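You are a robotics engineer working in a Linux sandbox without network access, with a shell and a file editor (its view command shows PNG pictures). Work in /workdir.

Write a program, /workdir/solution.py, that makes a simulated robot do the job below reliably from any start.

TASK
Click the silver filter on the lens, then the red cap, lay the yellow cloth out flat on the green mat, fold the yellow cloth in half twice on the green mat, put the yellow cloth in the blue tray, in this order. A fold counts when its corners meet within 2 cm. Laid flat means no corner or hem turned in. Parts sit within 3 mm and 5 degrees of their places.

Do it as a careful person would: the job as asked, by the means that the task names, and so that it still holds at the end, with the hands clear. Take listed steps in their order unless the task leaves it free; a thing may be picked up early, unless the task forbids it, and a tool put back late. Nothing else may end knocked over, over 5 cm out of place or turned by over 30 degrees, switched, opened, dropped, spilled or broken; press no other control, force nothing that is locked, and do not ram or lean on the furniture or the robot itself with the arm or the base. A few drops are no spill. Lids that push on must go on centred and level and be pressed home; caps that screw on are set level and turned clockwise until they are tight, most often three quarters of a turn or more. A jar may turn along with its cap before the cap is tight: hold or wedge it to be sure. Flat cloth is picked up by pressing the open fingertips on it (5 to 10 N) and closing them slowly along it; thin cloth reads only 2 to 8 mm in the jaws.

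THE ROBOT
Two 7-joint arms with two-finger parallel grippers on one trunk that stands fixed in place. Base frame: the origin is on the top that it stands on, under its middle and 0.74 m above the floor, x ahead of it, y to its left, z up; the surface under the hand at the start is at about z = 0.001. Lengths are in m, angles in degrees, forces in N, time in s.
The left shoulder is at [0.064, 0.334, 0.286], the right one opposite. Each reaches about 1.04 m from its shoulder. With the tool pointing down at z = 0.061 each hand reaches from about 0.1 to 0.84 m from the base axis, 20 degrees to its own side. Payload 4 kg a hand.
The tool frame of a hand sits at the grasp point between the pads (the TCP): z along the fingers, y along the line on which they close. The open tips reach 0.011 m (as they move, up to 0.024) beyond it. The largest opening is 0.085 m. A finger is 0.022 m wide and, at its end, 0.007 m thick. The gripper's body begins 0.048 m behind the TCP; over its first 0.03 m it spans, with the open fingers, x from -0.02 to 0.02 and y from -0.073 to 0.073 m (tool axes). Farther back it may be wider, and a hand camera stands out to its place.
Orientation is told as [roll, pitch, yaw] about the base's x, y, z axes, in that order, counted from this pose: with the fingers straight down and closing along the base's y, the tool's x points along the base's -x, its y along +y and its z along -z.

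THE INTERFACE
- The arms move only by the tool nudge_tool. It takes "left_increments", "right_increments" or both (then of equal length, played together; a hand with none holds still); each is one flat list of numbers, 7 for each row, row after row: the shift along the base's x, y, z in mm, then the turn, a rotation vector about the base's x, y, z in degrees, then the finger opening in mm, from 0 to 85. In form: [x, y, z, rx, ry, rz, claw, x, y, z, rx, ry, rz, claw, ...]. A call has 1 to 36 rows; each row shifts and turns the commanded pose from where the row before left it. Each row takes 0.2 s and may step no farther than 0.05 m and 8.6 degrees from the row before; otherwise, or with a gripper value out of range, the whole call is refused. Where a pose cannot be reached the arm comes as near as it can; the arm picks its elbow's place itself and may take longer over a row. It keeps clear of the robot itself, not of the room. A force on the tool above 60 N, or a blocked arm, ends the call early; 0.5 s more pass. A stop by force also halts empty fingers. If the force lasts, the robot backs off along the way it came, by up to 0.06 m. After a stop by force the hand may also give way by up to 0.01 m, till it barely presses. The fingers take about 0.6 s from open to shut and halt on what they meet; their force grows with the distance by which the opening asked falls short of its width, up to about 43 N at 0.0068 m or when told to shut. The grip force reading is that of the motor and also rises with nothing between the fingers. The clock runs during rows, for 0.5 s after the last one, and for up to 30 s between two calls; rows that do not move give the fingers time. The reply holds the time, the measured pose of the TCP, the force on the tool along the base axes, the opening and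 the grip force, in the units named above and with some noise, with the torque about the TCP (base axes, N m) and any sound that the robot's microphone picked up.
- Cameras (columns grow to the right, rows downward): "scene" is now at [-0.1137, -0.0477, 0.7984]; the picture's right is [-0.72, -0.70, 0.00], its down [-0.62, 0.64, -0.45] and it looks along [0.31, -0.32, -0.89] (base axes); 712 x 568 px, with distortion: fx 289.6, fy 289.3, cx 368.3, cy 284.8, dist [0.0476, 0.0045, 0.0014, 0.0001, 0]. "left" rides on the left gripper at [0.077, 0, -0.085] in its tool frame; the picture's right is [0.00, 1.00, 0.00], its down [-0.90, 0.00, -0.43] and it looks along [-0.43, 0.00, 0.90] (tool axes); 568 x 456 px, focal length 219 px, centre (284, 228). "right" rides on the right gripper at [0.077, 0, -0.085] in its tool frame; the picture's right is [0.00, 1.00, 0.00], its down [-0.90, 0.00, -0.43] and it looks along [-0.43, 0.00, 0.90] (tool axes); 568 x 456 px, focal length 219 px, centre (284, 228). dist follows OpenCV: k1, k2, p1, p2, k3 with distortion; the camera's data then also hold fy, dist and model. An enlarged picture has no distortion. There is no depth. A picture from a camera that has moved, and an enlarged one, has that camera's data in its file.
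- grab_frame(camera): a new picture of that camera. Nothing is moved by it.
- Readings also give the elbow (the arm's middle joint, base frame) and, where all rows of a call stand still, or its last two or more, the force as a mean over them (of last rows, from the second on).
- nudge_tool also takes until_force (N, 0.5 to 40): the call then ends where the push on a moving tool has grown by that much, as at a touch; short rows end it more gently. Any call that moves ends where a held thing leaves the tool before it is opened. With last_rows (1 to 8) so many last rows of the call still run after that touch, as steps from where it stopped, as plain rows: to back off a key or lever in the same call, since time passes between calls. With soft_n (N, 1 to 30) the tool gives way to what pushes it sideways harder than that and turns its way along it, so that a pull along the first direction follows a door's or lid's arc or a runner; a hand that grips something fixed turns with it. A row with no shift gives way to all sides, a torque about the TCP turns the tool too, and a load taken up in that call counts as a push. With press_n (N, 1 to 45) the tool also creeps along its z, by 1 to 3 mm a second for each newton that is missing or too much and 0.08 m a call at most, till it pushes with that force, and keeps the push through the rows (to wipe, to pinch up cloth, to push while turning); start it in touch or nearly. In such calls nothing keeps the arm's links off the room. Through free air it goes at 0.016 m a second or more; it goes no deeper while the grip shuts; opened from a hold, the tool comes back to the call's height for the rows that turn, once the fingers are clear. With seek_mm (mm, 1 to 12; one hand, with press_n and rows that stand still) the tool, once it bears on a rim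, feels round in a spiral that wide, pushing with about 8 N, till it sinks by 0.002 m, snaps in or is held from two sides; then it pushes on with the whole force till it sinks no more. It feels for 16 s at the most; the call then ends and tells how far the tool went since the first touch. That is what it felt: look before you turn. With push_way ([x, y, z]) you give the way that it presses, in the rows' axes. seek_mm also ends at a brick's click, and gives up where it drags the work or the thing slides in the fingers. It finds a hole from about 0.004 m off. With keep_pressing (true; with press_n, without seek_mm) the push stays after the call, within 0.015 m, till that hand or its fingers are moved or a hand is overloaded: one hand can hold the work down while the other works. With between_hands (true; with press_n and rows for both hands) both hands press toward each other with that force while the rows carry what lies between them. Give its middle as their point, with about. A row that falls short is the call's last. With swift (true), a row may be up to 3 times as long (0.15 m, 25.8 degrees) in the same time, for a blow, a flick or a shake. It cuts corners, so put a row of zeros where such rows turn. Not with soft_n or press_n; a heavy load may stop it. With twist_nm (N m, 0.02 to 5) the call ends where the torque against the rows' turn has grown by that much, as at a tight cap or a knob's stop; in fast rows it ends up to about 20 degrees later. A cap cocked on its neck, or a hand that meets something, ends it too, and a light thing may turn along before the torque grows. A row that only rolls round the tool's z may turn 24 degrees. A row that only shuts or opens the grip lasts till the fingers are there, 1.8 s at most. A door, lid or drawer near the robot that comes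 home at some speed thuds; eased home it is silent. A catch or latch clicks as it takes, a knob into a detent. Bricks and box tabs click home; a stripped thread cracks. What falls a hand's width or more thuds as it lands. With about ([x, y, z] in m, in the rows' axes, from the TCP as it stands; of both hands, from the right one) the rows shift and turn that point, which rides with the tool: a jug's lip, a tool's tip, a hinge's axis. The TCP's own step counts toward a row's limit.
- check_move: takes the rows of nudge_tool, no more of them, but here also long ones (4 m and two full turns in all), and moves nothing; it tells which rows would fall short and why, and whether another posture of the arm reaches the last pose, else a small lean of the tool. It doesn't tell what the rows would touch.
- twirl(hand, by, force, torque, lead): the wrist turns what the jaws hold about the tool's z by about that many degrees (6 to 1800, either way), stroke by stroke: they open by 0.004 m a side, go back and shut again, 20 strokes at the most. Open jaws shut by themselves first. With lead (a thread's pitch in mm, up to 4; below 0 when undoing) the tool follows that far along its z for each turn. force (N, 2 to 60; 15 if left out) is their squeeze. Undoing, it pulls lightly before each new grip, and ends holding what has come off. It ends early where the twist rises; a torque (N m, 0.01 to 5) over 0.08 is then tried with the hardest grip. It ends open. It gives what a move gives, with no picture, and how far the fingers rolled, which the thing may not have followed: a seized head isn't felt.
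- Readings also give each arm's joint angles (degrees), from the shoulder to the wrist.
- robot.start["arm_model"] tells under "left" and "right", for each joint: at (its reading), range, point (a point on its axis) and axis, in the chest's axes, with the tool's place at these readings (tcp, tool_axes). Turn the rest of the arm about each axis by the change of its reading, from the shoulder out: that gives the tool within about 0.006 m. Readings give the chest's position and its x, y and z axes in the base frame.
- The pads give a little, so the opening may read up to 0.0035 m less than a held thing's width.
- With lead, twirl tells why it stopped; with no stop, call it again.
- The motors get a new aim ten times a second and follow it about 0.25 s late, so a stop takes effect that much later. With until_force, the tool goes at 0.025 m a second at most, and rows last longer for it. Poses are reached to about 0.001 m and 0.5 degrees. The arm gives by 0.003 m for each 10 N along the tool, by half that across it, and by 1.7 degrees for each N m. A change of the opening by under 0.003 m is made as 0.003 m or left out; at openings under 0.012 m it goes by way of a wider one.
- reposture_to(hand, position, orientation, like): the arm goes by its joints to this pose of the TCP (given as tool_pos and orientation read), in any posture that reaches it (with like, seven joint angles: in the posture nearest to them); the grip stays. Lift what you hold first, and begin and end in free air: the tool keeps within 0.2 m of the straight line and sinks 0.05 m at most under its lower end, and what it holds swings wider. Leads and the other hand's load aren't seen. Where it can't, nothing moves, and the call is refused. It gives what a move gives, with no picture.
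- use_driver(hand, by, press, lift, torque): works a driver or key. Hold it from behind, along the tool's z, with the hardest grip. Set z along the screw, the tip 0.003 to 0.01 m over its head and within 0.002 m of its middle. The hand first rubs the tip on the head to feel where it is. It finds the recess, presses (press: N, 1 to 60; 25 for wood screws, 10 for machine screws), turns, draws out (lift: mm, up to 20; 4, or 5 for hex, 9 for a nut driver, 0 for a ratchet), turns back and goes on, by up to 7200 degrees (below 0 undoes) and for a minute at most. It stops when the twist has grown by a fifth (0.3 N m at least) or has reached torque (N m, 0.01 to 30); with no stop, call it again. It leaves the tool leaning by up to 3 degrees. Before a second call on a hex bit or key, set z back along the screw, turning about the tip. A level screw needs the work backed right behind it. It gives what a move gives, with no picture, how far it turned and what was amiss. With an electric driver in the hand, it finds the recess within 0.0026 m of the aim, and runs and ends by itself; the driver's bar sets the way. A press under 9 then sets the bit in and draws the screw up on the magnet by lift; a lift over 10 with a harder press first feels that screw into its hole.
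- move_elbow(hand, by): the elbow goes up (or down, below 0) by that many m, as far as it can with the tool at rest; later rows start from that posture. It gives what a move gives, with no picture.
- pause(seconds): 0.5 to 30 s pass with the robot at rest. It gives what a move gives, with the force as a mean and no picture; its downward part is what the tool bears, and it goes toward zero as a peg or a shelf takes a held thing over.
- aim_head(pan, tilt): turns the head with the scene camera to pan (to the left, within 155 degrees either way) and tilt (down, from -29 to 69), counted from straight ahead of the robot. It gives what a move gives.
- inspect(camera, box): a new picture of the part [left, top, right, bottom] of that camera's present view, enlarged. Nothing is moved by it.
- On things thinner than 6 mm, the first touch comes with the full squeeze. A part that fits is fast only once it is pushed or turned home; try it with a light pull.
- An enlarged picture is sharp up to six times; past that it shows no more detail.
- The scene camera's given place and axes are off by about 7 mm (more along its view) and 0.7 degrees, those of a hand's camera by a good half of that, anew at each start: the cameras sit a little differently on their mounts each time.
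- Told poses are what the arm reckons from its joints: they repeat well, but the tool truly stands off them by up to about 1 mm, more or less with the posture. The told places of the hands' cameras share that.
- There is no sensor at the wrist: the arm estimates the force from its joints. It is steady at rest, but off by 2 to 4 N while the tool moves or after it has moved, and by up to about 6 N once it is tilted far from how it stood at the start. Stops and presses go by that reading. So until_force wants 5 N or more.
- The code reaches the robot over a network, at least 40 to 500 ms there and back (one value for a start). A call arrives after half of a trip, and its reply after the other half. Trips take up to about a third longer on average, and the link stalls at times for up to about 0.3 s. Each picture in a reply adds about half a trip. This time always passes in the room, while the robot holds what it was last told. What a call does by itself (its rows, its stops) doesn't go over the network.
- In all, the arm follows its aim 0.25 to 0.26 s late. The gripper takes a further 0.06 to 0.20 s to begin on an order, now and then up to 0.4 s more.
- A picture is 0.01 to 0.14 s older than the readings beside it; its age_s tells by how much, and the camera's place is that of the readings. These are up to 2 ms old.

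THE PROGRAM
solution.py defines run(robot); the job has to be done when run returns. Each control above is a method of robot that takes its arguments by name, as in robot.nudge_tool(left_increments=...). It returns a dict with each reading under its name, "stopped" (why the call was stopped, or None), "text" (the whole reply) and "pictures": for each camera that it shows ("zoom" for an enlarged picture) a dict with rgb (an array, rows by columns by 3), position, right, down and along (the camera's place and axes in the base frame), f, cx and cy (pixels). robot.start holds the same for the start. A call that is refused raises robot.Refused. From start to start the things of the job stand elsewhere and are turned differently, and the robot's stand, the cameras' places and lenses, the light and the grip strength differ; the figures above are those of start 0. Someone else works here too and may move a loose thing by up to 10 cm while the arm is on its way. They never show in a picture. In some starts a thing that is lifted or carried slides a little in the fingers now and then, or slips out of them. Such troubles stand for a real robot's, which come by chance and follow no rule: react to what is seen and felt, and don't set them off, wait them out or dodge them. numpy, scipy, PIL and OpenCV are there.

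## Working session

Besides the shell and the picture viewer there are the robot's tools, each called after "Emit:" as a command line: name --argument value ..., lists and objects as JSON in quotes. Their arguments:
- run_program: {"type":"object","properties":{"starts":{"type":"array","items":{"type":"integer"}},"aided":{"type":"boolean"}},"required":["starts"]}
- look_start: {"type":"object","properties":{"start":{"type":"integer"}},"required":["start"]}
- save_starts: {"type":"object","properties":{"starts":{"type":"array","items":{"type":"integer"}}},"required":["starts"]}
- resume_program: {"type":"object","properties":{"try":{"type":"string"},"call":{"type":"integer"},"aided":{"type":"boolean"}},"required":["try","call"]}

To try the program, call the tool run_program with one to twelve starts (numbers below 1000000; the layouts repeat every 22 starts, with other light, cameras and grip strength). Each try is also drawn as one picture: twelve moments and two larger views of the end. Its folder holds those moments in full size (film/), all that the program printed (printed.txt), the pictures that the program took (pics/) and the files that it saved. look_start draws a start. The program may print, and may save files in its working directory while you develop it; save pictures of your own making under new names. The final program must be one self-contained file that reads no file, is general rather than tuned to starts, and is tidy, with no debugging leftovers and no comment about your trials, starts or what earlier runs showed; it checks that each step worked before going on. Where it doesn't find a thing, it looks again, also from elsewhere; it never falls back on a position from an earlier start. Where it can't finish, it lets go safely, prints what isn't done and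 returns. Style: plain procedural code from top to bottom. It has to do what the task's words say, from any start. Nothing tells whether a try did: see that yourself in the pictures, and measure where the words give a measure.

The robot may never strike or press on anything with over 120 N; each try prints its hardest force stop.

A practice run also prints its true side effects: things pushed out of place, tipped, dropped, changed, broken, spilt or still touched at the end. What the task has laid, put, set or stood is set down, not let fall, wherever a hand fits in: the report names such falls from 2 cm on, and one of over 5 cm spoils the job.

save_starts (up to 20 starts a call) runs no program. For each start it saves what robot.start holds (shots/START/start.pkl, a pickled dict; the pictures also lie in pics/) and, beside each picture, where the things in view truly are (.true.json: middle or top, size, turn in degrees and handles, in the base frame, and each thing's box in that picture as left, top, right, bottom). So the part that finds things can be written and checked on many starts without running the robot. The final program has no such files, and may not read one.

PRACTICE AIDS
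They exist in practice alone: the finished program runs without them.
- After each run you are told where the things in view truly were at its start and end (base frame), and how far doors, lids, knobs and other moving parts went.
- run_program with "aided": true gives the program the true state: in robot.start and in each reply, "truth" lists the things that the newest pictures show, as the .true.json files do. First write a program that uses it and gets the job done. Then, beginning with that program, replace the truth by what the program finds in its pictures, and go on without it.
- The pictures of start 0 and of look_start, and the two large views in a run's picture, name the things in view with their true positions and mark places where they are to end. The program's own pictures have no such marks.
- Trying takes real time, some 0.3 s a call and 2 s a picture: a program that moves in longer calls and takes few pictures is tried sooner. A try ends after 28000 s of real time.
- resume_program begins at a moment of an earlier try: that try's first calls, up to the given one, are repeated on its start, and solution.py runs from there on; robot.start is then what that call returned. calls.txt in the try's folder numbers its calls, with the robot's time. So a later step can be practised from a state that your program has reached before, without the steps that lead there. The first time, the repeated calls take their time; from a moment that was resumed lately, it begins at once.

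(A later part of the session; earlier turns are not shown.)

View /workdir/my/scenes3.png

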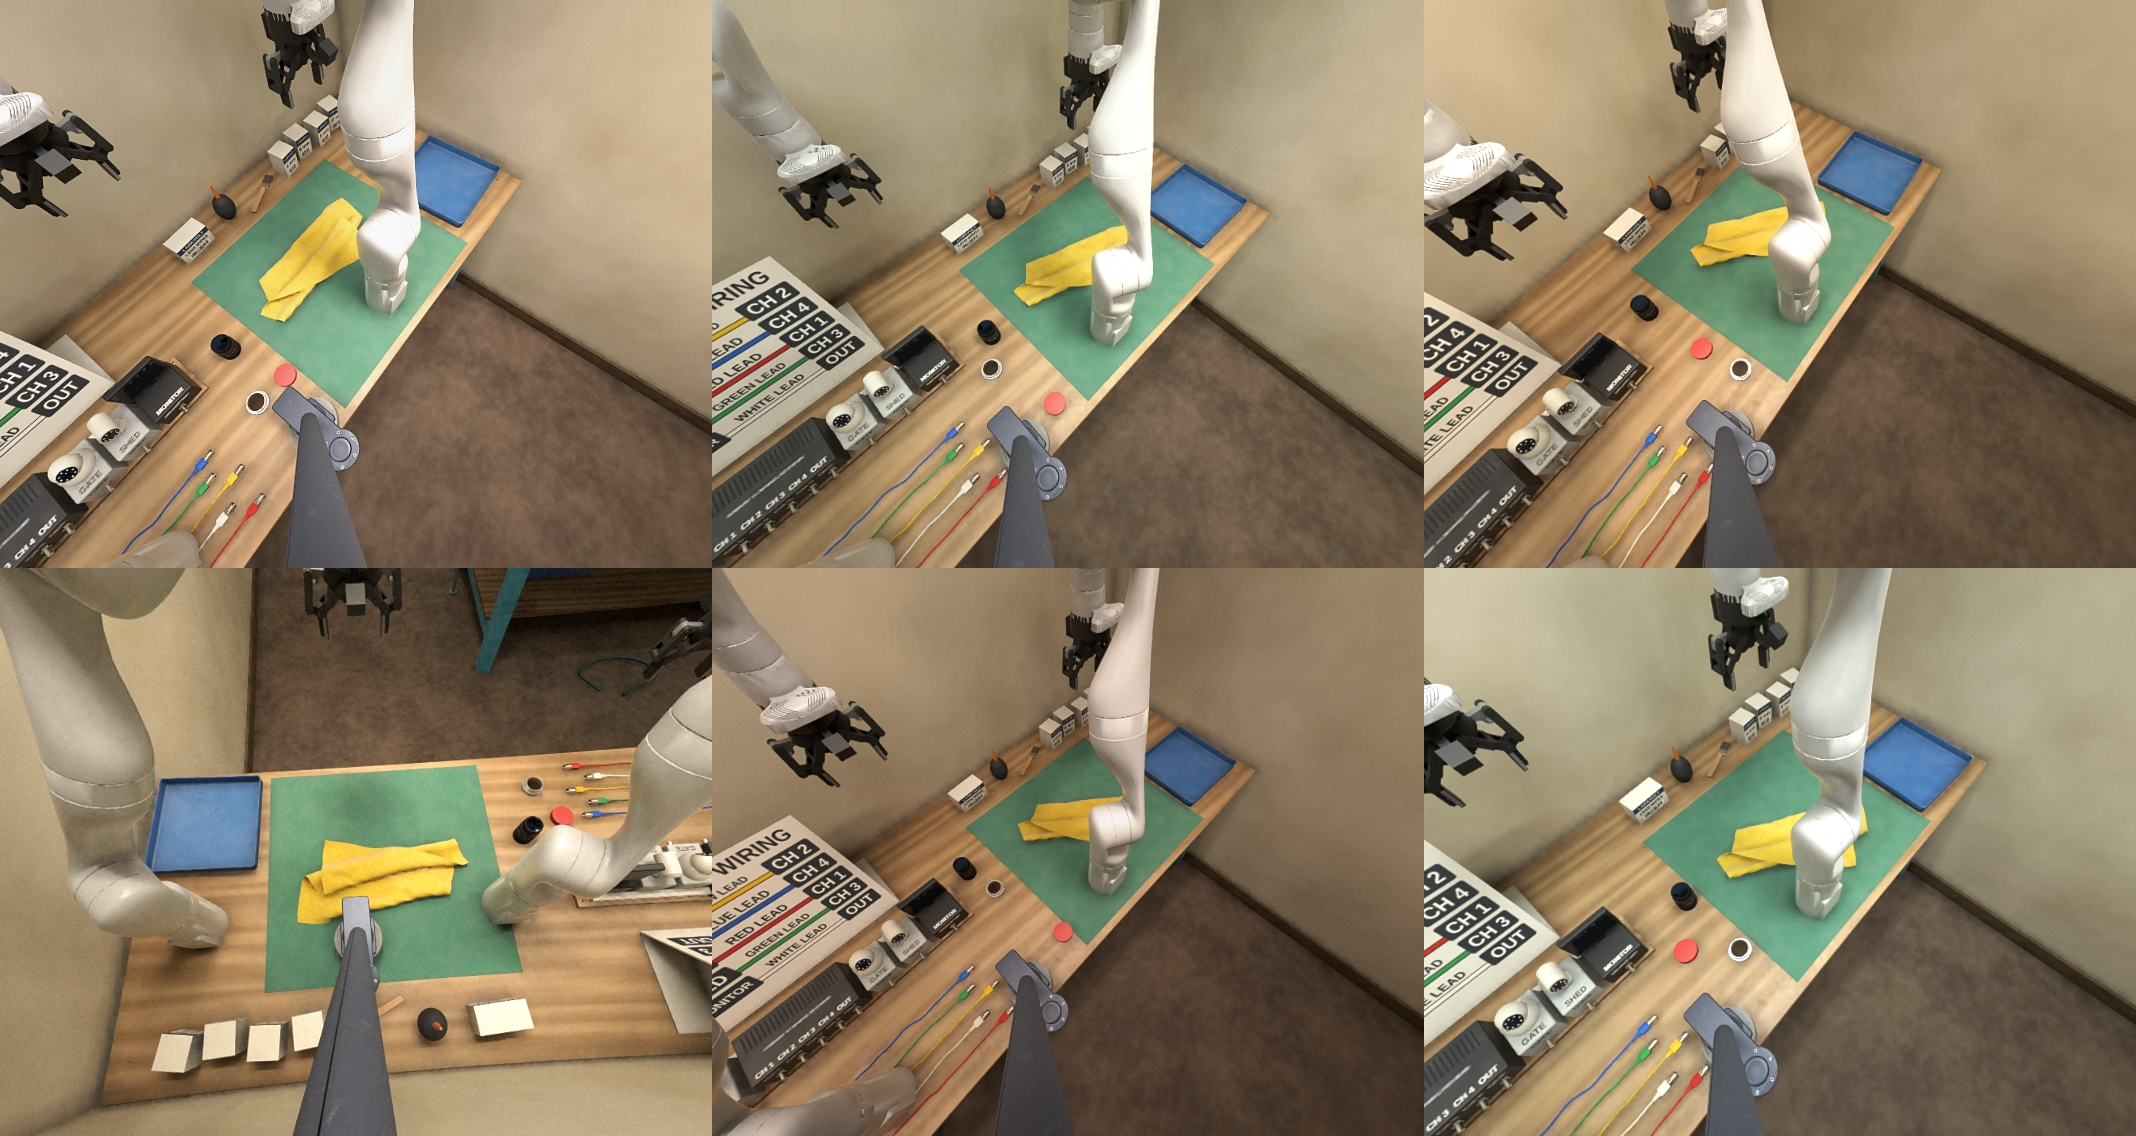

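Emit:
look_start --start 21

```text
time: 0.0
left_tool_pos: [0.4584, -0.0318, 0.3731]
left_orientation: [0.0, 0.0, 0.0]
left_force: [0.0, 0.0, 0.0]
left_moment: [0.0, 0.0, 0.0]
left_gripper_width: 0.0853
left_grip_force: 0.0
left_joint angles: [47.9, 32.6, 13.1, 50.1, -7.1, 98.0, 142.2]
left_elbow: [0.217, 0.165, 0.6397]
right_tool_pos: [0.4054, -0.6129, 0.2883]
right_orientation: [0.0, 0.0, -0.1]
right_force: [0.0, 0.0, 0.0]
right_moment: [0.0, 0.0, 0.0]
right_gripper_width: 0.0853
right_grip_force: 0.0
right_joint angles: [-29.5, 19.9, 14.1, 86.0, -4.9, 74.7, -135.9]
right_elbow: [0.183, -0.4061, 0.6811]
chest position: [-0.0, -0.0001, 0.2858]
chest axes: [[1.0, -0.0002, 0.0], [0.0002, 1.0, 0.0], [0.0, 0.0, 1.0]]
head pan, tilt: [-4.8, 68.2]
pictures: runs/003_start21/pics/000_scene.png, runs/003_start21/pics/000_right.png, runs/003_start21/pics/000_left.png
```

View /workdir/runs/003_start21/pics/000_scene.png

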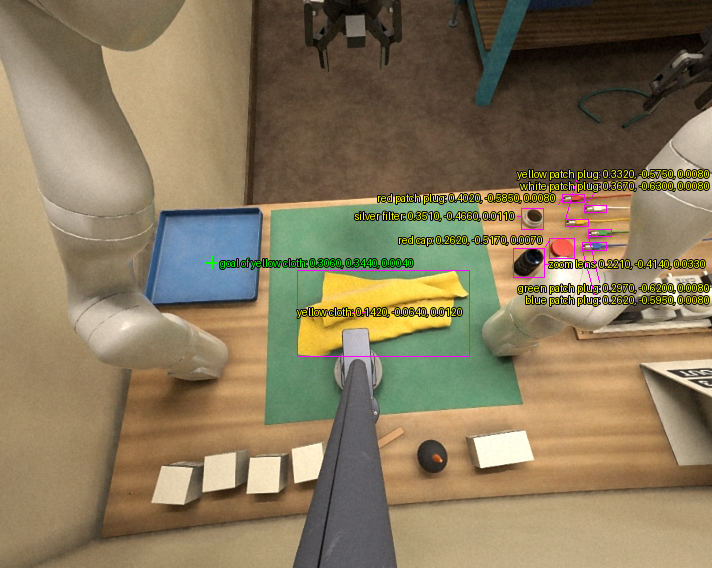

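```bash
cd /workdir; cat shots/21/pics/*.true.json; echo; cat shots/17/pics/*.true.json | tr '{' '\n' | grep -i tray; ls runs runs/*; python3 -c "import numpy,scipy,cv2,PIL;print(numpy.__version__,scipy.__version__,cv2.__version__,PIL.__version__)"; python3 -c "import matplotlib" ; python3 -c "import mujoco"; which gcc g++ cc clang
```

```text
{"time_s": 0.0, "things": [{"name": "zoom lens", "centre": [0.221, -0.414, 0.033], "size": [0.046, 0.046, 0.066], "yaw": -91.0, "tilt": 0, "foot_top_z": [0.0, 0.066], "box": [0, 0, 55, 28]}, {"name": "silver filter", "centre": [0.351, -0.466, 0.011], "size": [0.05, 0.05, 0.022], "yaw": 24.0, "tilt": 0, "foot_top_z": [0.0, 0.022], "box": [19, 87, 60, 120]}, {"name": "red cap", "centre": [0.262, -0.517, 0.007], "size": [0.05, 0.05, 0.014], "yaw": 67.0, "tilt": 0, "foot_top_z": [0.0, 0.014], "box": [0, 38, 5, 61]}, {"name": "yellow cloth", "centre": [0.142, -0.064, 0.012], "corners": [[0.24, 0.064, 0.015], [0.051, 0.131, 0.003], [0.087, -0.21, 0.015], [0.22, -0.243, 0.016]], "top_z": 0.03, "own_corners": [[0.24, 0.064, 0.015], [0.051, 0.131, 0.003], [0.105, -0.181, 0.003], [0.16, -0.269, 0.011]], "lies_open": 0.43, "box": [141, 0, 351, 18]}, {"name": "green mat", "top": [0.172, -0.07, 0.002], "size": [0.536, 0.516], "yaw": -90.0}, {"name": "lens tray", "top": [0.306, 0.344, 0.004], "size": [0.239, 0.239], "yaw": 88.0}, {"name": "red patch plug", "centre": [0.402, -0.585, 0.008], "size": [0.015, 0.017, 0.05], "yaw": 155.0, "tilt": 90, "foot_top_z": [0.0, 0.015], "box": [0, 131, 10, 140]}, {"name": "white patch plug", "centre": [0.367, -0.63, 0.008], "size": [0.015, 0.017, 0.05], "yaw": 155.0, "tilt": 90, "foot_top_z": [0.0, 0.015]}, {"name": "yellow patch plug", "centre": [0.332, -0.575, 0.008], "size": [0.015, 0.017, 0.05], "yaw": 155.0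, "tilt": 90, "foot_top_z": [0.0, 0.015]}, {"name": "green patch plug", "centre": [0.297, -0.62, 0.008], "size": [0.015, 0.017, 0.05], "yaw": 155.0, "tilt": 90, "foot_top_z": [0.0, 0.015]}, {"name": "blue patch plug", "centre": [0.262, -0.595, 0.008], "size": [0.015, 0.017, 0.05], "yaw": 155.0, "tilt": 90, "foot_top_z": [0.0, 0.015]}]}{"time_s": 0.0, "things": [{"name": "zoom lens", "centre": [0.221, -0.414, 0.033], "size": [0.046, 0.046, 0.066], "yaw": -91.0, "tilt": 0, "foot_top_z": [0.0, 0.066], "box": [417, 0, 494, 48]}, {"name": "silver filter", "centre": [0.351, -0.466, 0.011], "size": [0.05, 0.05, 0.022], "yaw": 24.0, "tilt": 0, "foot_top_z": [0.0, 0.022], "box": [360, 116, 397, 152]}, {"name": "red cap", "centre": [0.262, -0.517, 0.007], "size": [0.05, 0.05, 0.014], "yaw": 67.0, "tilt": 0, "foot_top_z": [0.0, 0.014], "box": [333, 39, 373, 86]}, {"name": "yellow cloth", "centre": [0.142, -0.064, 0.012], "corners": [[0.24, 0.064, 0.015], [0.051, 0.131, 0.003], [0.087, -0.21, 0.015], [0.22, -0.243, 0.016]], "top_z": 0.03, "own_corners": [[0.24, 0.064, 0.015], [0.051, 0.131, 0.003], [0.105, -0.181, 0.003], [0.16, -0.269, 0.011]], "lies_open": 0.43}, {"name": "green mat", "top": [0.172, -0.07, 0.002], "size": [0.536, 0.516], "yaw": -90.0}, {"name": "lens tray", "top": [0.306, 0.344, 0.004], "size": [0.239, 0.239], "yaw": 88.0}, {"name": "red patch plug", "centre": [0.402, -0.585, 0.008], "size": [0.015, 0.017, 0.05], "yaw": 155.0, "tilt": 90, "foot_top_z": [0.0, 0.015], "box": [284, 163, 315, 174]}, {"name": "white patch plug", "centre": [0.367, -0.63, 0.008], "size": [0.015, 0.017, 0.05], "yaw": 155.0, "tilt": 90, "foot_top_z": [0.0, 0.015], "box": [255, 140, 287, 151]}, {"name": "yellow patch plug", "centre": [0.332, -0.575, 0.008], "size": [0.015, 0.017, 0.05], "yaw":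 155.0, "tilt": 90, "foot_top_z": [0.0, 0.015], "box": [290, 115, 325, 126]}, {"name": "green patch plug", "centre": [0.297, -0.62, 0.008], "size": [0.015, 0.017, 0.05], "yaw": 155.0, "tilt": 90, "foot_top_z": [0.0, 0.015], "box": [259, 86, 295, 100]}, {"name": "blue patch plug", "centre": [0.262, -0.595, 0.008], "size": [0.015, 0.017, 0.05], "yaw": 155.0, "tilt": 90, "foot_top_z": [0.0, 0.015], "box": [276, 55, 314, 70]}]}{"time_s": 0.0, "things": [{"name": "zoom lens", "centre": [0.221, -0.414, 0.033], "size": [0.046, 0.046, 0.066], "yaw": -91.0, "tilt": 0, "foot_top_z": [0.0, 0.066], "box": [513, 248, 544, 277]}, {"name": "silver filter", "centre": [0.351, -0.466, 0.011], "size": [0.05, 0.05, 0.022], "yaw": 24.0, "tilt": 0, "foot_top_z": [0.0, 0.022], "box": [521, 208, 543, 229]}, {"name": "red cap", "centre": [0.262, -0.517, 0.007], "size": [0.05, 0.05, 0.014], "yaw": 67.0, "tilt": 0, "foot_top_z": [0.0, 0.014], "box": [549, 238, 574, 258]}, {"name": "yellow cloth", "centre": [0.142, -0.064, 0.012], "corners": [[0.24, 0.064, 0.015], [0.051, 0.131, 0.003], [0.087, -0.21, 0.015], [0.22, -0.243, 0.016]], "top_z": 0.03, "own_corners": [[0.24, 0.064, 0.015], [0.051, 0.131, 0.003], [0.105, -0.181, 0.003], [0.16, -0.269, 0.011]], "lies_open": 0.43, "box": [297, 270, 469, 356]}, {"name": "green mat", "top": [0.172, -0.07, 0.002], "size": [0.536, 0.516], "yaw": -90.0}, {"name": "lens tray", "top": [0.306, 0.344, 0.004], "size": [0.239, 0.239], "yaw": 88.0}, {"name": "red patch plug", "centre": [0.402, -0.585, 0.008], "size": [0.015, 0.017, 0.05], "yaw": 155.0, "tilt": 90, "foot_top_z": [0.0, 0.015], "box": [562, 194, 584, 202]}, {"name": "white patch plug", "centre": [0.367, -0.63, 0.008], "size": [0.015, 0.017, 0.05], "yaw": 155.0, "tilt": 90, "foot_top_z": [0.0, 0.015], "box":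 [584, 205, 606, 212]}, {"name": "yellow patch plug", "centre": [0.332, -0.575, 0.008], "size": [0.015, 0.017, 0.05], "yaw": 155.0, "tilt": 90, "foot_top_z": [0.0, 0.015], "box": [565, 219, 588, 226]}, {"name": "green patch plug", "centre": [0.297, -0.62, 0.008], "size": [0.015, 0.017, 0.05], "yaw": 155.0, "tilt": 90, "foot_top_z": [0.0, 0.015], "box": [588, 229, 611, 236]}, {"name": "blue patch plug", "centre": [0.262, -0.595, 0.008], "size": [0.015, 0.017, 0.05], "yaw": 155.0, "tilt": 90, "foot_top_z": [0.0, 0.015], "box": [582, 242, 606, 250]}]}
"name": "lens tray", "top": [0.256, -0.835, 0.004], "size": [0.239, 0.239], "yaw": -85.0}, 
"name": "blue tray", "centre": [0.256, -0.835, 0.014], "size": [0.245, 0.245, 0.028], "yaw": -85.0, "tilt": 0, "foot_top_z": [0.0, 0.028]}, 
"name": "lens tray", "top": [0.256, -0.835, 0.004], "size": [0.239, 0.239], "yaw": -85.0}, 
"name": "blue tray", "centre": [0.256, -0.835, 0.014], "size": [0.245, 0.245, 0.028], "yaw": -85.0, "tilt": 0, "foot_top_z": [0.0, 0.028], "box": [0, 0, 232, 149]}, 
"name": "lens tray", "top": [0.256, -0.835, 0.004], "size": [0.239, 0.239], "yaw": -85.0}, 
"name": "blue tray", "centre": [0.256, -0.835, 0.014], "size": [0.245, 0.245, 0.028], "yaw": -85.0, "tilt": 0, "foot_top_z": [0.0, 0.028], "box": [429, 146, 488, 219]}, 
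runs:
003_start21

runs/003_start21:
pics
2.3.5 1.16.1 4.12.0 12.3.0Traceback (most recent call last):
  File "<string>", line 1, in <module>
    import matplotlib
ModuleNotFoundError: No module named 'matplotlib'
which: no gcc in (/usr/local/sbin:/usr/local/bin:/usr/sbin:/usr/bin:/sbin:/bin)
which: no g++ in (/usr/local/sbin:/usr/local/bin:/usr/sbin:/usr/bin:/sbin:/bin)
which: no cc in (/usr/local/sbin:/usr/local/bin:/usr/sbin:/usr/bin:/sbin:/bin)
which: no clang in (/usr/local/sbin:/usr/local/bin:/usr/sbin:/usr/bin:/sbin:/bin)
```

Emit:
run_program --starts '[0]' --aided true

```text
start 0: the program ran to its end; ended at 9 s after 12 calls; force stops 0; side effects: none; picture: runs/004_start0/film.png
truly, at the start (base frame, m): zoom lens middle [0.356, -0.072, 0.033], turned 12.0 degrees; silver filter middle [0.258, -0.094, 0.011], turned -125.0 degrees; red cap middle [0.036, -0.14, 0.008], turned 4.0 degrees; yellow cloth middle [0.236, -0.431, 0.012], its own corners [[0.076, -0.447, 0.014], [0.157, -0.63, 0.003], [0.346, -0.377, 0.003], [0.374, -0.277, 0.01]], 43% lying open; green mat top [0.228, -0.43, 0.002], turned 90.0 degrees; lens tray top [0.14, -0.83, 0.004], turned -93.0 degrees; dust blower middle [0.568, -0.37, 0.063], turned 90.0 degrees; white stock carton middle [0.558, -0.6, 0.038], turned -84.0 degrees; dusting brush middle [0.548, -0.481, 0.004], turned -65.0 degrees; white stock carton middle [0.57, -0.678, 0.038], turned -93.0 degrees; white stock carton middle [0.563, -0.24, 0.03], turned -86.0 degrees; white stock carton middle [0.558, -0.756, 0.038], turned -88.0 degrees
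truly, at the end (base frame, m): zoom lens middle [0.356, -0.072, 0.033], turned 12.0 degrees; silver filter middle [0.258, -0.094, 0.011], turned -125.0 degrees; red cap middle [0.036, -0.14, 0.008], turned 4.0 degrees; yellow cloth middle [0.236, -0.431, 0.012], its own corners [[0.076, -0.447, 0.014], [0.157, -0.63, 0.003], [0.346, -0.377, 0.003], [0.374, -0.277, 0.01]], 43% lying open; green mat top [0.228, -0.43, 0.002], turned 90.0 degrees; lens tray top [0.14, -0.83, 0.004], turned -93.0 degrees; blue patch plug middle [0.138, 0.095, 0.008], turned -25.0 degrees; yellow patch plug middle [0.068, 0.075, 0.008], turned -25.0 degrees; green patch plug middle [0.103, 0.12, 0.008], turned -25.0 degrees; red patch plug middle [-0.002, 0.085, 0.008], turned -25.0 degrees; white patch plug middle [0.033, 0.13, 0.008], turned -25.0 degrees; dust blower middle [0.568, -0.37, 0.063], turned 90.0 degrees; dusting brush middle [0.548, -0.481, 0.004], turned -65.0 degrees; white stock carton middle [0.563, -0.24, 0.03], turned -86.0 degrees; white stock carton middle [0.558, -0.6, 0.038], turned -84.0 degrees; white stock carton middle [0.57, -0.678, 0.038], turned -93.0 degrees
ong': array([ 9.880e-02, -7.000e-04, -9.951e-01]), 'f': 365.4, 'cx': 284.0, 'cy': 297.3, 'age_s': 0.023, 'rgb': (456, 568, 3)}
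time: 4.1
left_tool_pos: [0.4055, -0.0724, 0.1598]
left_orientation: [0.1, -0.1, 0.0]
left_force: [0.5, -0.6, 1.0]
left_moment: [0.08, 0.0, 0.04]
left_gripper_width: 0.0853
left_grip_force: 0.0
left_joint angles: [52.9, 37.2, 6.1, 81.7, -4.1, 61.3, 134.0]
left_elbow: [0.218, 0.13, 0.6209]
right_tool_pos: [0.2861, -0.4315, 0.28]
right_orientation: [0.1, 19.8, -0.1]
right_force: [0.1, -2.2, 0.4]
right_moment: [0.18, -0.04, -0.09]
right_gripper_width: 0.0853
right_grip_force: 0.2
right_joint angles: [24.9, 10.0, 49.8, 107.6, 0.7, 83.9, -154.7]
right_elbow: [0.134, -0.304, 0.699]
left joints allow a turn about the tool's z of: [90.0, -350.0]
chest position: [-0.0001, -0.0001, 0.2858]
chest axes: [[1.0, 0.0, 0.0], [0.0, 1.0, 0.0], [0.0, 0.0, 1.0]]
head pan, tilt: [-45.8, 63.3]
time: 6.0
left_tool_pos: [0.3076, -0.0933, 0.1604]
left_orientation: [0.1, -0.3, 0.1]
left_force: [-0.3, 0.8, -0.9]
left_moment: [-0.05, -0.04, -0.01]
left_gripper_width: 0.0853
left_grip_force: 0.0
left_joint angles: [64.0, 32.4, 6.8, 90.6, -4.0, 57.1, 123.8]
left_elbow: [0.1639, 0.129, 0.6409]
right_tool_pos: [0.2861, -0.4315, 0.28]
right_orientation: [0.0, 19.9, -0.1]
right_force: [0.0, -2.1, 0.5]
right_moment: [0.17, -0.05, -0.09]
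right_gripper_width: 0.0853
right_grip_force: 0.0
right_joint angles: [24.9, 10.1, 49.8, 107.6, 0.7, 84.0, -154.7]
right_elbow: [0.134, -0.304, 0.699]
left joints allow a turn about the tool's z of: [100.0, -350.0]
chest position: [-0.0001, -0.0001, 0.2858]
chest axes: [[1.0, 0.0, 0.0], [0.0, 1.0, 0.0], [0.0, 0.0, 1.0]]
head pan, tilt: [-45.8, 63.3]
time: 8.1
left_tool_pos: [0.1992, -0.1401, 0.16]
left_orientation: [0.0, -0.2, 0.0]
left_force: [-0.8, 0.1, -0.3]
left_moment: [0.02, -0.13, 0.0]
left_gripper_width: 0.0853
left_grip_force: 0.2
left_joint angles: [77.4, 32.5, 6.1, 90.6, -3.7, 57.1, 109.8]
left_elbow: [0.1151, 0.11, 0.64]
right_tool_pos: [0.2861, -0.4315, 0.28]
right_orientation: [0.0, 19.8, -0.1]
right_force: [0.1, -2.3, 0.4]
right_moment: [0.19, -0.05, -0.1]
right_gripper_width: 0.0853
right_grip_force: 0.1
right_joint angles: [24.9, 10.1, 49.8, 107.6, 0.7, 83.9, -154.7]
right_elbow: [0.134, -0.304, 0.699]
left joints allow a turn about the tool's z of: [120.0, -230.0]
chest position: [-0.0001, -0.0001, 0.2858]
chest axes: [[1.0, 0.0, 0.0], [0.0, 1.0, 0.0], [0.0, 0.0, 1.0]]
head pan, tilt: [-45.8, 63.3]
12.3256356716156
```

```bash
cd /workdir; ls runs/004_start0 runs/004_start0/*; cat runs/004_start0/calls.txt; head -c 5000 runs/004_start0/printed.txt
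```

```text
runs/004_start0/calls.txt
runs/004_start0/film.png
runs/004_start0/printed.txt
runs/004_start0/solution.py

runs/004_start0:
calls.txt
film
film.png
pics
printed.txt
solution.py

runs/004_start0/film:
00_0s.png
01_0s.png
02_0s.png
03_6s.png
04_6s.png
05_6s.png
06_6s.png
07_6s.png
08_6s.png
09_9s.png
10_9s.png
11_9s.png

runs/004_start0/pics:
000_left.json
000_left.png
000_right.json
000_right.png
000_scene.json
000_scene.png
002_right.json
002_right.png
003_zoom.json
003_zoom.png
005_left.json
005_left.png
006_zoom.json
006_zoom.png
009_left.json
009_left.png
010_zoom.json
010_zoom.png
012_left.json
012_left.png
013_zoom.json
013_zoom.png
1 1.6 s nudge_tool
2 1.8 s grab_frame
3 2.1 s inspect
4 4.1 s nudge_tool
5 4.3 s grab_frame
6 4.6 s inspect
7 6.0 s nudge_tool
8 6.2 s grab_frame
9 6.5 s inspect
10 8.1 s nudge_tool
11 8.3 s grab_frame
12 8.6 s inspect
[{'name': 'zoom lens', 'centre': [0.356, -0.072, 0.033], 'size': [0.046, 0.046, 0.066], 'yaw': 12.0, 'tilt': 0, 'foot_top_z': [0.0, 0.066]}, {'name': 'silver filter', 'centre': [0.258, -0.094, 0.011], 'size': [0.05, 0.05, 0.022], 'yaw': -125.0, 'tilt': 0, 'foot_top_z': [0.0, 0.022]}, {'name': 'red cap', 'centre': [0.036, -0.14, 0.008], 'size': [0.05, 0.05, 0.014], 'yaw': 4.0, 'tilt': 3, 'foot_top_z': [0.0, 0.016]}, {'name': 'yellow cloth', 'centre': [0.236, -0.431, 0.012], 'corners': [[0.076, -0.447, 0.014], [0.157, -0.63, 0.003], [0.38, -0.371, 0.015], [0.313, -0.251, 0.016]], 'top_z': 0.03, 'own_corners': [[0.076, -0.447, 0.014], [0.157, -0.63, 0.003], [0.346, -0.377, 0.003], [0.374, -0.277, 0.01]], 'lies_open': 0.43}, {'name': 'green mat', 'top': [0.228, -0.43, 0.002], 'size': [0.536, 0.516], 'yaw': 90.0}, {'name': 'lens tray', 'top': [0.14, -0.83, 0.004], 'size': [0.239, 0.239], 'yaw': -93.0}, {'name': 'dust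 blower', 'centre': [0.568, -0.37, 0.063], 'size': [0.056, 0.056, 0.125], 'yaw': 90.0, 'tilt': 0, 'foot_top_z': [0.0, 0.125]}, {'name': 'white stock carton', 'centre': [0.558, -0.6, 0.038], 'size': [0.055, 0.055, 0.075], 'yaw': -84.0, 'tilt': 0, 'foot_top_z': [0.0, 0.075]}, {'name': 'dusting brush', 'centre': [0.548, -0.481, 0.004], 'size': [0.142, 0.026, 0.008], 'yaw': -65.0, 'tilt': 0, 'foot_top_z': [0.0, 0.008]}, {'name': 'white stock carton', 'centre': [0.57, -0.678, 0.038], 'size': [0.055, 0.055, 0.075], 'yaw': -93.0, 'tilt': 0, 'foot_top_z': [0.0, 0.075]}, {'name': 'white stock carton', 'centre': [0.563, -0.24, 0.03], 'size': [0.1, 0.05, 0.06], 'yaw': -86.0, 'tilt': 0, 'foot_top_z': [0.0, 0.06]}, {'name': 'white stock carton', 'centre': [0.558, -0.756, 0.038], 'size': [0.055, 0.055, 0.075], 'yaw': -88.0, 'tilt': 0, 'foot_top_z': [0.0, 0.075]}]
1.719757318496704 time: 1.6
left_tool_pos: [0.4579, -0.044, 0.3728]
left_orientation: [0.0, -0.1, 0.0]
left_force: [0.1, 0.1, 0.1]
left_moment: [-0.06, 0.02, -0.01]
left_gripper_width: 0.0853
left_grip_force: 0.0
left_joint angles: [46.8, 33.9, 8.7, 47.5, -4.8, 98.8, 139.6]
left_elbow: [0.225, 0.162, 0.6349]
right_tool_pos: [0.2857, -0.4314, 0.28]
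right_orientation: [0.0, 19.8, -0.1]
right_force: [0.2, -2.2, 0.4]
right_moment: [0.17, -0.04, -0.09]
right_gripper_width: 0.0853
right_grip_force: 0.0
right_joint angles: [25.0, 9.9, 49.8, 107.7, 0.8, 83.9, -154.7]
right_elbow: [0.133, -0.304, 0.699]
right joints allow a turn about the tool's z of: [20.0, -340.0]
chest position: [-0.0001, -0.0001, 0.2858]
chest axes: [[1.0, 0.0, 0.0], [0.0, 1.0, 0.0], [0.0, 0.0, 1.0]]
head pan, tilt: [-45.8, 63.3] dict_keys(['stopped', 'text', 'time', 'left_tool_pos', 'left_orientation', 'left_force', 'left_moment', 'left_gripper_width', 'left_grip_force', 'left_joint angles', 'left_elbow', 'right_tool_pos', 'right_orientation', 'right_force', 'right_moment', 'right_gripper_width', 'right_grip_force', 'right_joint angles', 'right_elbow', "right joints allow a turn about the tool's z of", 'chest position', 'chest axes', 'head pan, tilt', 'truth', 'pictures']) dict_keys([])
2.433790683746338 taken dict_keys(['stopped', 'text', 'taken', 'truth', 'pictures']) dict_keys(['right'])
3.0847268104553223 1.67 times; it has an f, cx and cy of its own {'position': array([ 0.2425, -0.4321,  0.3858]), 'right': array([ 1.9e-03,  1.0e+00, -4.0e-04]), 'down': array([ 0.9951, -0.0017,  0.0988]), 'along': array([ 9.880e-02, -7.000e-04, -9.951e-01]), 'f': 365.4, 'cx': 284.0, 'cy': 297.3, 'age_s': 0.023, 'rgb': (456, 568, 3)}
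time: 4.1
left_tool_pos: [0.4055, -0.0724, 0.1598]
left_orientation: [0.1, -0.1, 0.0]
left_force: [0.5, -0.6, 1.0]
left_moment: [0.08, 0.0, 0.04]
left_gripper_width: 0.0853
left_grip_force: 0.0
left_joint angles: [52.9, 37.2, 6.1, 81.7, -4.1, 61.3, 134.0]
left_elbow: [0.218, 0.13, 0.6209]
right_tool_pos: [0.2861, -0.4315, 0.28]
right_orientation: [0.1, 19.8, -0.1]
right_force: [0.1, -2.2, 0.4]
right_moment: [0.18, -0.04, -0.09]
right_gripper_width: 0.0853
right_grip_force: 0.2
right_joint angles: [24.9, 10.0, 49.8, 107.6, 0.7, 83.9, -154.7]
right_elbow: [0.134, -0.304, 0.699]
left joints allow a turn about the tool's z of: [90.0, -350.0]
chest position: [-0.0001, -0.0001, 0.2858]
chest axes: [[1.0, 0.0, 0.0], [0.0, 1.0, 0.0], [0.0, 0.0, 1.0]]
head pan, tilt: [-45.8, 63.3]
time: 6.0
left_tool_pos: [0.3076, -0.0933, 0.1604]
left_orientation: [0.1, -0.3, 0.1]
left_force: [-0.3, 0.8, -0.9]
left_moment: [-0.05, -0.04, -0.01]
left_gripper_width: 0.0853
left_grip_force: 0.0
left_joint angles: [64.0, 32.4, 6.8, 90.6, -4.0, 57.1, 123.8]
left_elbow: [0.1639, 0.129, 0.6409]
right_tool_pos: [0.2861, -0.4315, 0.28]
right_orientation: [0.0, 19.9, -0.1]
right_force: [0.0, -2.1, 0.5]
right_moment: [0.17, -0.05, -0.09]
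right_gripper_width: 0.0853
right_grip_force: 0.0
right_joint angles: [24.9, 10.1, 49.8, 107.6, 0.7, 84.0, -154.7]
right_elbow: [0.134, -0.304, 0.699]
left joints allow a turn about the tool's z of: [100.0, -350.0]
chest position: [-0.0001, -0.0001, 0.2858]
chest axes: [[1.0, 0.
```

View /workdir/runs/004_start0/film.png

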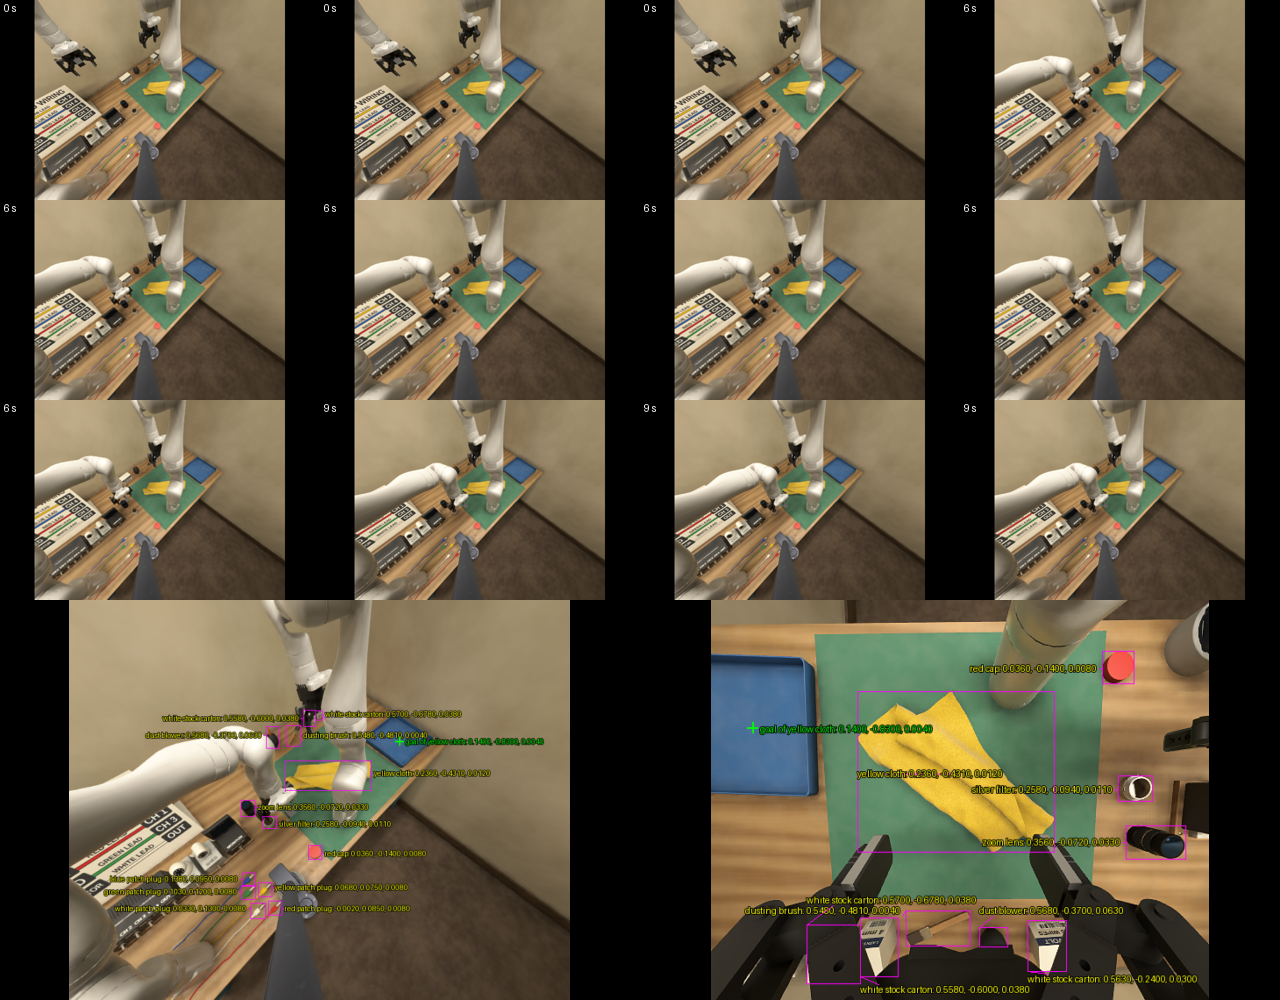

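```bash
cd /workdir; cat > dev/mont.py <<'EOF'
import sys
from PIL import Image, ImageDraw
import os
def mont(files, out, cols=3, scale=1.0):
    ims=[Image.open(f).convert('RGB') for f in files]
    w=int(max(i.width for i in ims)*scale); h=int(max(i.height for i in ims)*scale)
    rows=(len(ims)+cols-1)//cols
    W=Image.new('RGB',(w*cols,h*rows))
    for k,(i,f) in enumerate(zip(ims,files)):
        i=i.resize((int(i.width*scale),int(i.height*scale)),Image.LANCZOS)
        ImageDraw.Draw(i).text((3,3),'/'.join(f.replace('/pics','').split('/')[-2:]),fill=(255,0,255))
        W.paste(i,((k%cols)*w,(k//cols)*h))
    W.save(out)
if __name__=='__main__':
    mont(sys.argv[4:],sys.argv[1],int(sys.argv[2]),float(sys.argv[3]))
EOF
P=runs/004_start0/pics; python3 dev/mont.py my/m.png 3 1 $P/003_zoom.png $P/005_left.png $P/006_zoom.png $P/010_zoom.png $P/012_left.png $P/013_zoom.png; python3 dev/mont.py my/m2.png 1 2.2 $P/003_zoom.png
```

```text
(no output)
```

View /workdir/my/m.png

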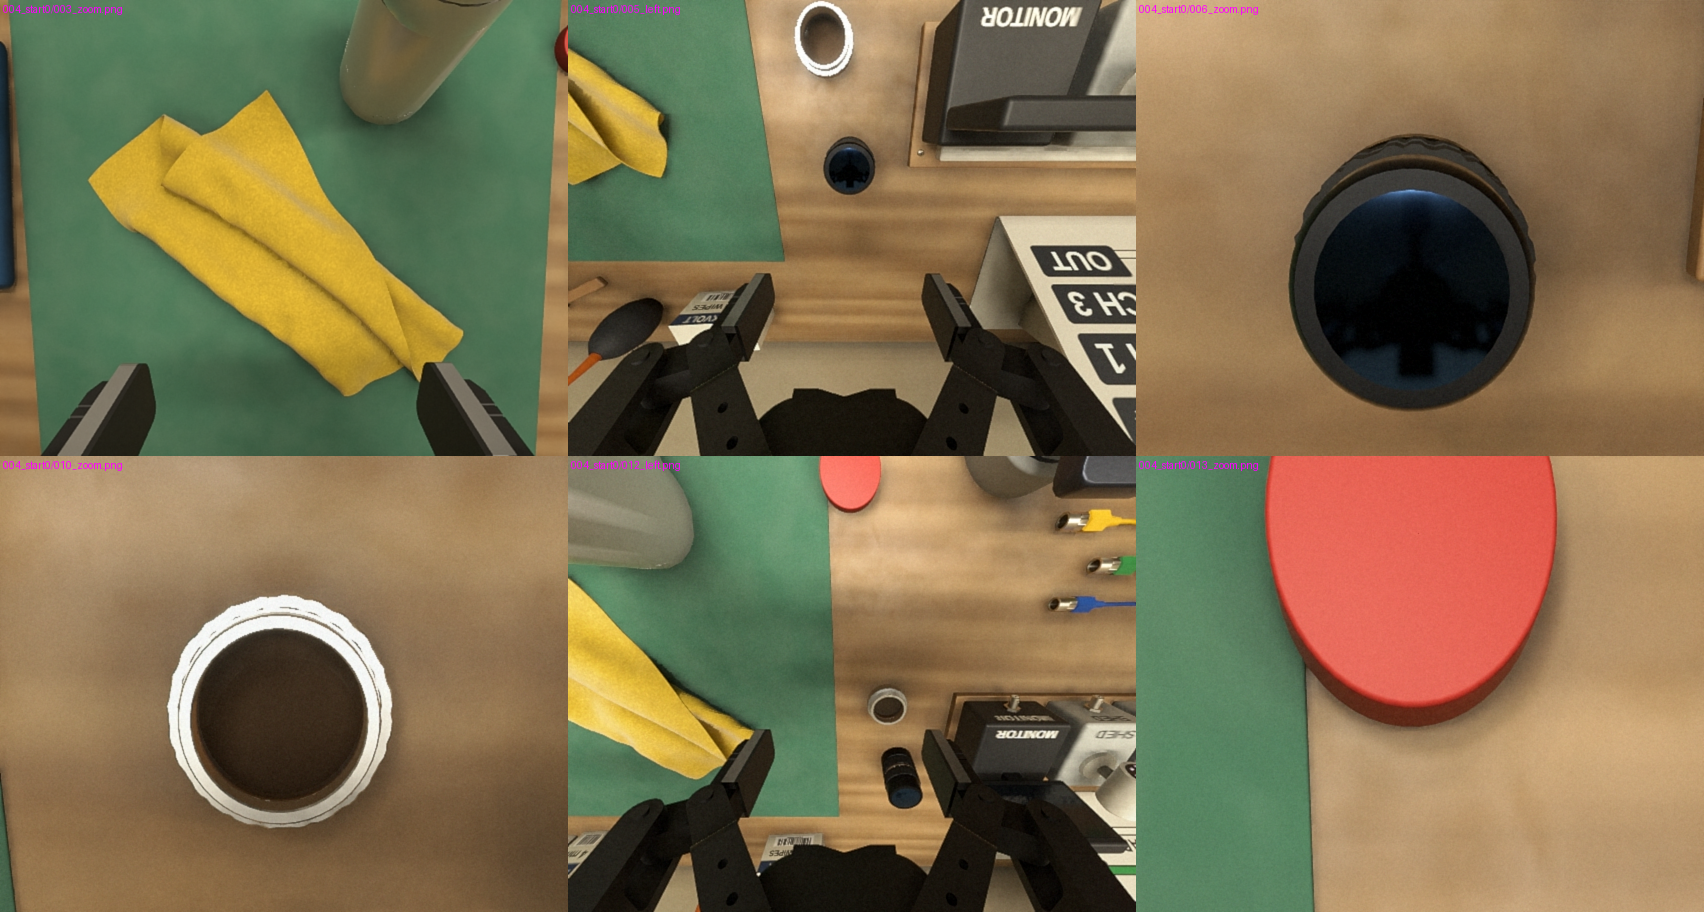

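View /workdir/my/m2.png

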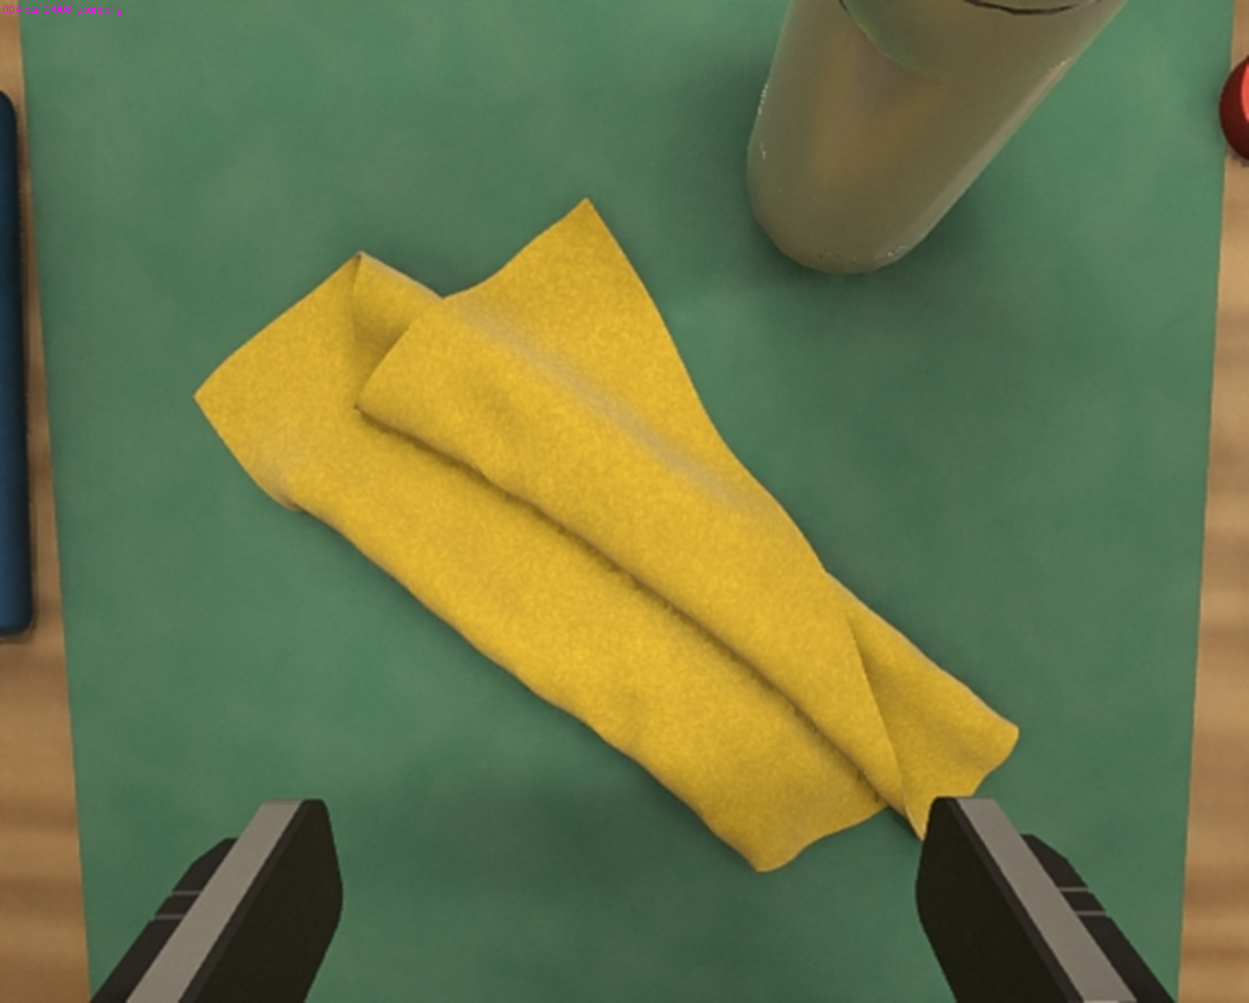

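```bash
cd /workdir; cat > dev/kin.py <<'EOF'
import numpy as np, pickle
from scipy.spatial.transform import Rotation as Rot
st=pickle.load(open('/workdir/shots/0/start.pkl','rb'))
M=st['arm_model']; CH=np.array(st['chest position'])
DOWN=np.diag([-1.,1,-1])
def rot(rpy): return Rot.from_euler('xyz',rpy,degrees=True).as_matrix()@DOWN
def fk(h,q):
    m=M[h]; R=np.eye(3); t=np.zeros(3); P=[];A=[]
    for i in range(7):
        a=np.array(m['axis'][i]);a/=np.linalg.norm(a);p=np.array(m['point'][i])
        P.append(R@p+t+CH);A.append(R@a)
        Ri=Rot.from_rotvec(a*np.radians(q[i]-m['at'][i])).as_matrix()
        t=t+R@(p-Ri@p);R=R@Ri
    return R@np.array(m['tcp'])+t+CH,R@np.array(m['tool_axes']).T,np.array(P),np.array(A)
if __name__=='__main__':
    np.set_printoptions(precision=3,suppress=True)
    for h in ('left','right'):
        for q in ([0,0,0,0,0,0,0],[0,30,0,90,0,60,0],[0,30,0,90,0,60,90],[0,30,0,90,0,60,-90],[30,30,0,90,0,60,90]):
            p,R,P,A=fk(h,q)
            print(h,q,p,Rot.from_matrix(R@DOWN).as_euler('xyz',degrees=True))
        print(fk(h,[0]*7)[2],fk(h,[0]*7)[3])
    print(fk('right',[24.9,10.0,49.8,107.6,0.7,83.9,-154.7])[0])
EOF
python3 dev/kin.py
```

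```text
left [0, 0, 0, 0, 0, 0, 0] [0.06  0.329 1.33 ] [-180.       0.001   -0.001]
left [0, 30, 0, 90, 0, 60, 0] [0.542 0.328 0.184] [  0.004  -0.001 179.995]
left [0, 30, 0, 90, 0, 60, 90] [0.543 0.329 0.184] [ 0.001  0.004 89.995]
left [0, 30, 0, 90, 0, 60, -90] [0.543 0.328 0.184] [ -0.001  -0.004 -90.005]
left [30, 30, 0, 90, 0, 60, 90] [0.477 0.087 0.184] [ 0.001  0.004 59.995]
[[0.06  0.33  0.158]
 [0.06  0.335 0.286]
 [0.06  0.342 0.496]
 [0.06  0.335 0.707]
 [0.06  0.329 0.915]
 [0.06  0.329 1.021]
 [0.06  0.329 1.188]] [[ 0.  0. -1.]
 [ 0.  1.  0.]
 [ 0.  0.  1.]
 [ 0.  1. -0.]
 [ 0.  0.  1.]
 [ 0.  1. -0.]
 [ 0. -0.  1.]]
right [0, 0, 0, 0, 0, 0, 0] [ 0.06  -0.329  1.331] [-179.999    0.003   -0.001]
right [0, 30, 0, 90, 0, 60, 0] [ 0.542 -0.329  0.184] [  0.007  -0.003 179.997]
right [0, 30, 0, 90, 0, 60, 90] [ 0.543 -0.329  0.184] [ -0.003  -0.007 -90.003]
right [0, 30, 0, 90, 0, 60, -90] [ 0.542 -0.329  0.184] [ 0.003  0.007 89.997]
right [30, 30, 0, 90, 0, 60, 90] [ 0.477 -0.088  0.184] [ -0.003  -0.007 -60.003]
[[ 0.06  -0.33   0.158]
 [ 0.06  -0.336  0.286]
 [ 0.06  -0.342  0.496]
 [ 0.06  -0.335  0.707]
 [ 0.06  -0.329  0.915]
 [ 0.06  -0.329  1.021]
 [ 0.06  -0.329  1.188]] [[ 0.  0.  1.]
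 [-0.  1.  0.]
 [-0.  0. -1.]
 [ 0.  1. -0.]
 [ 0. -0. -1.]
 [ 0.  1.  0.]
 [-0.  0. -1.]]
[ 0.286 -0.432  0.28 ]
```

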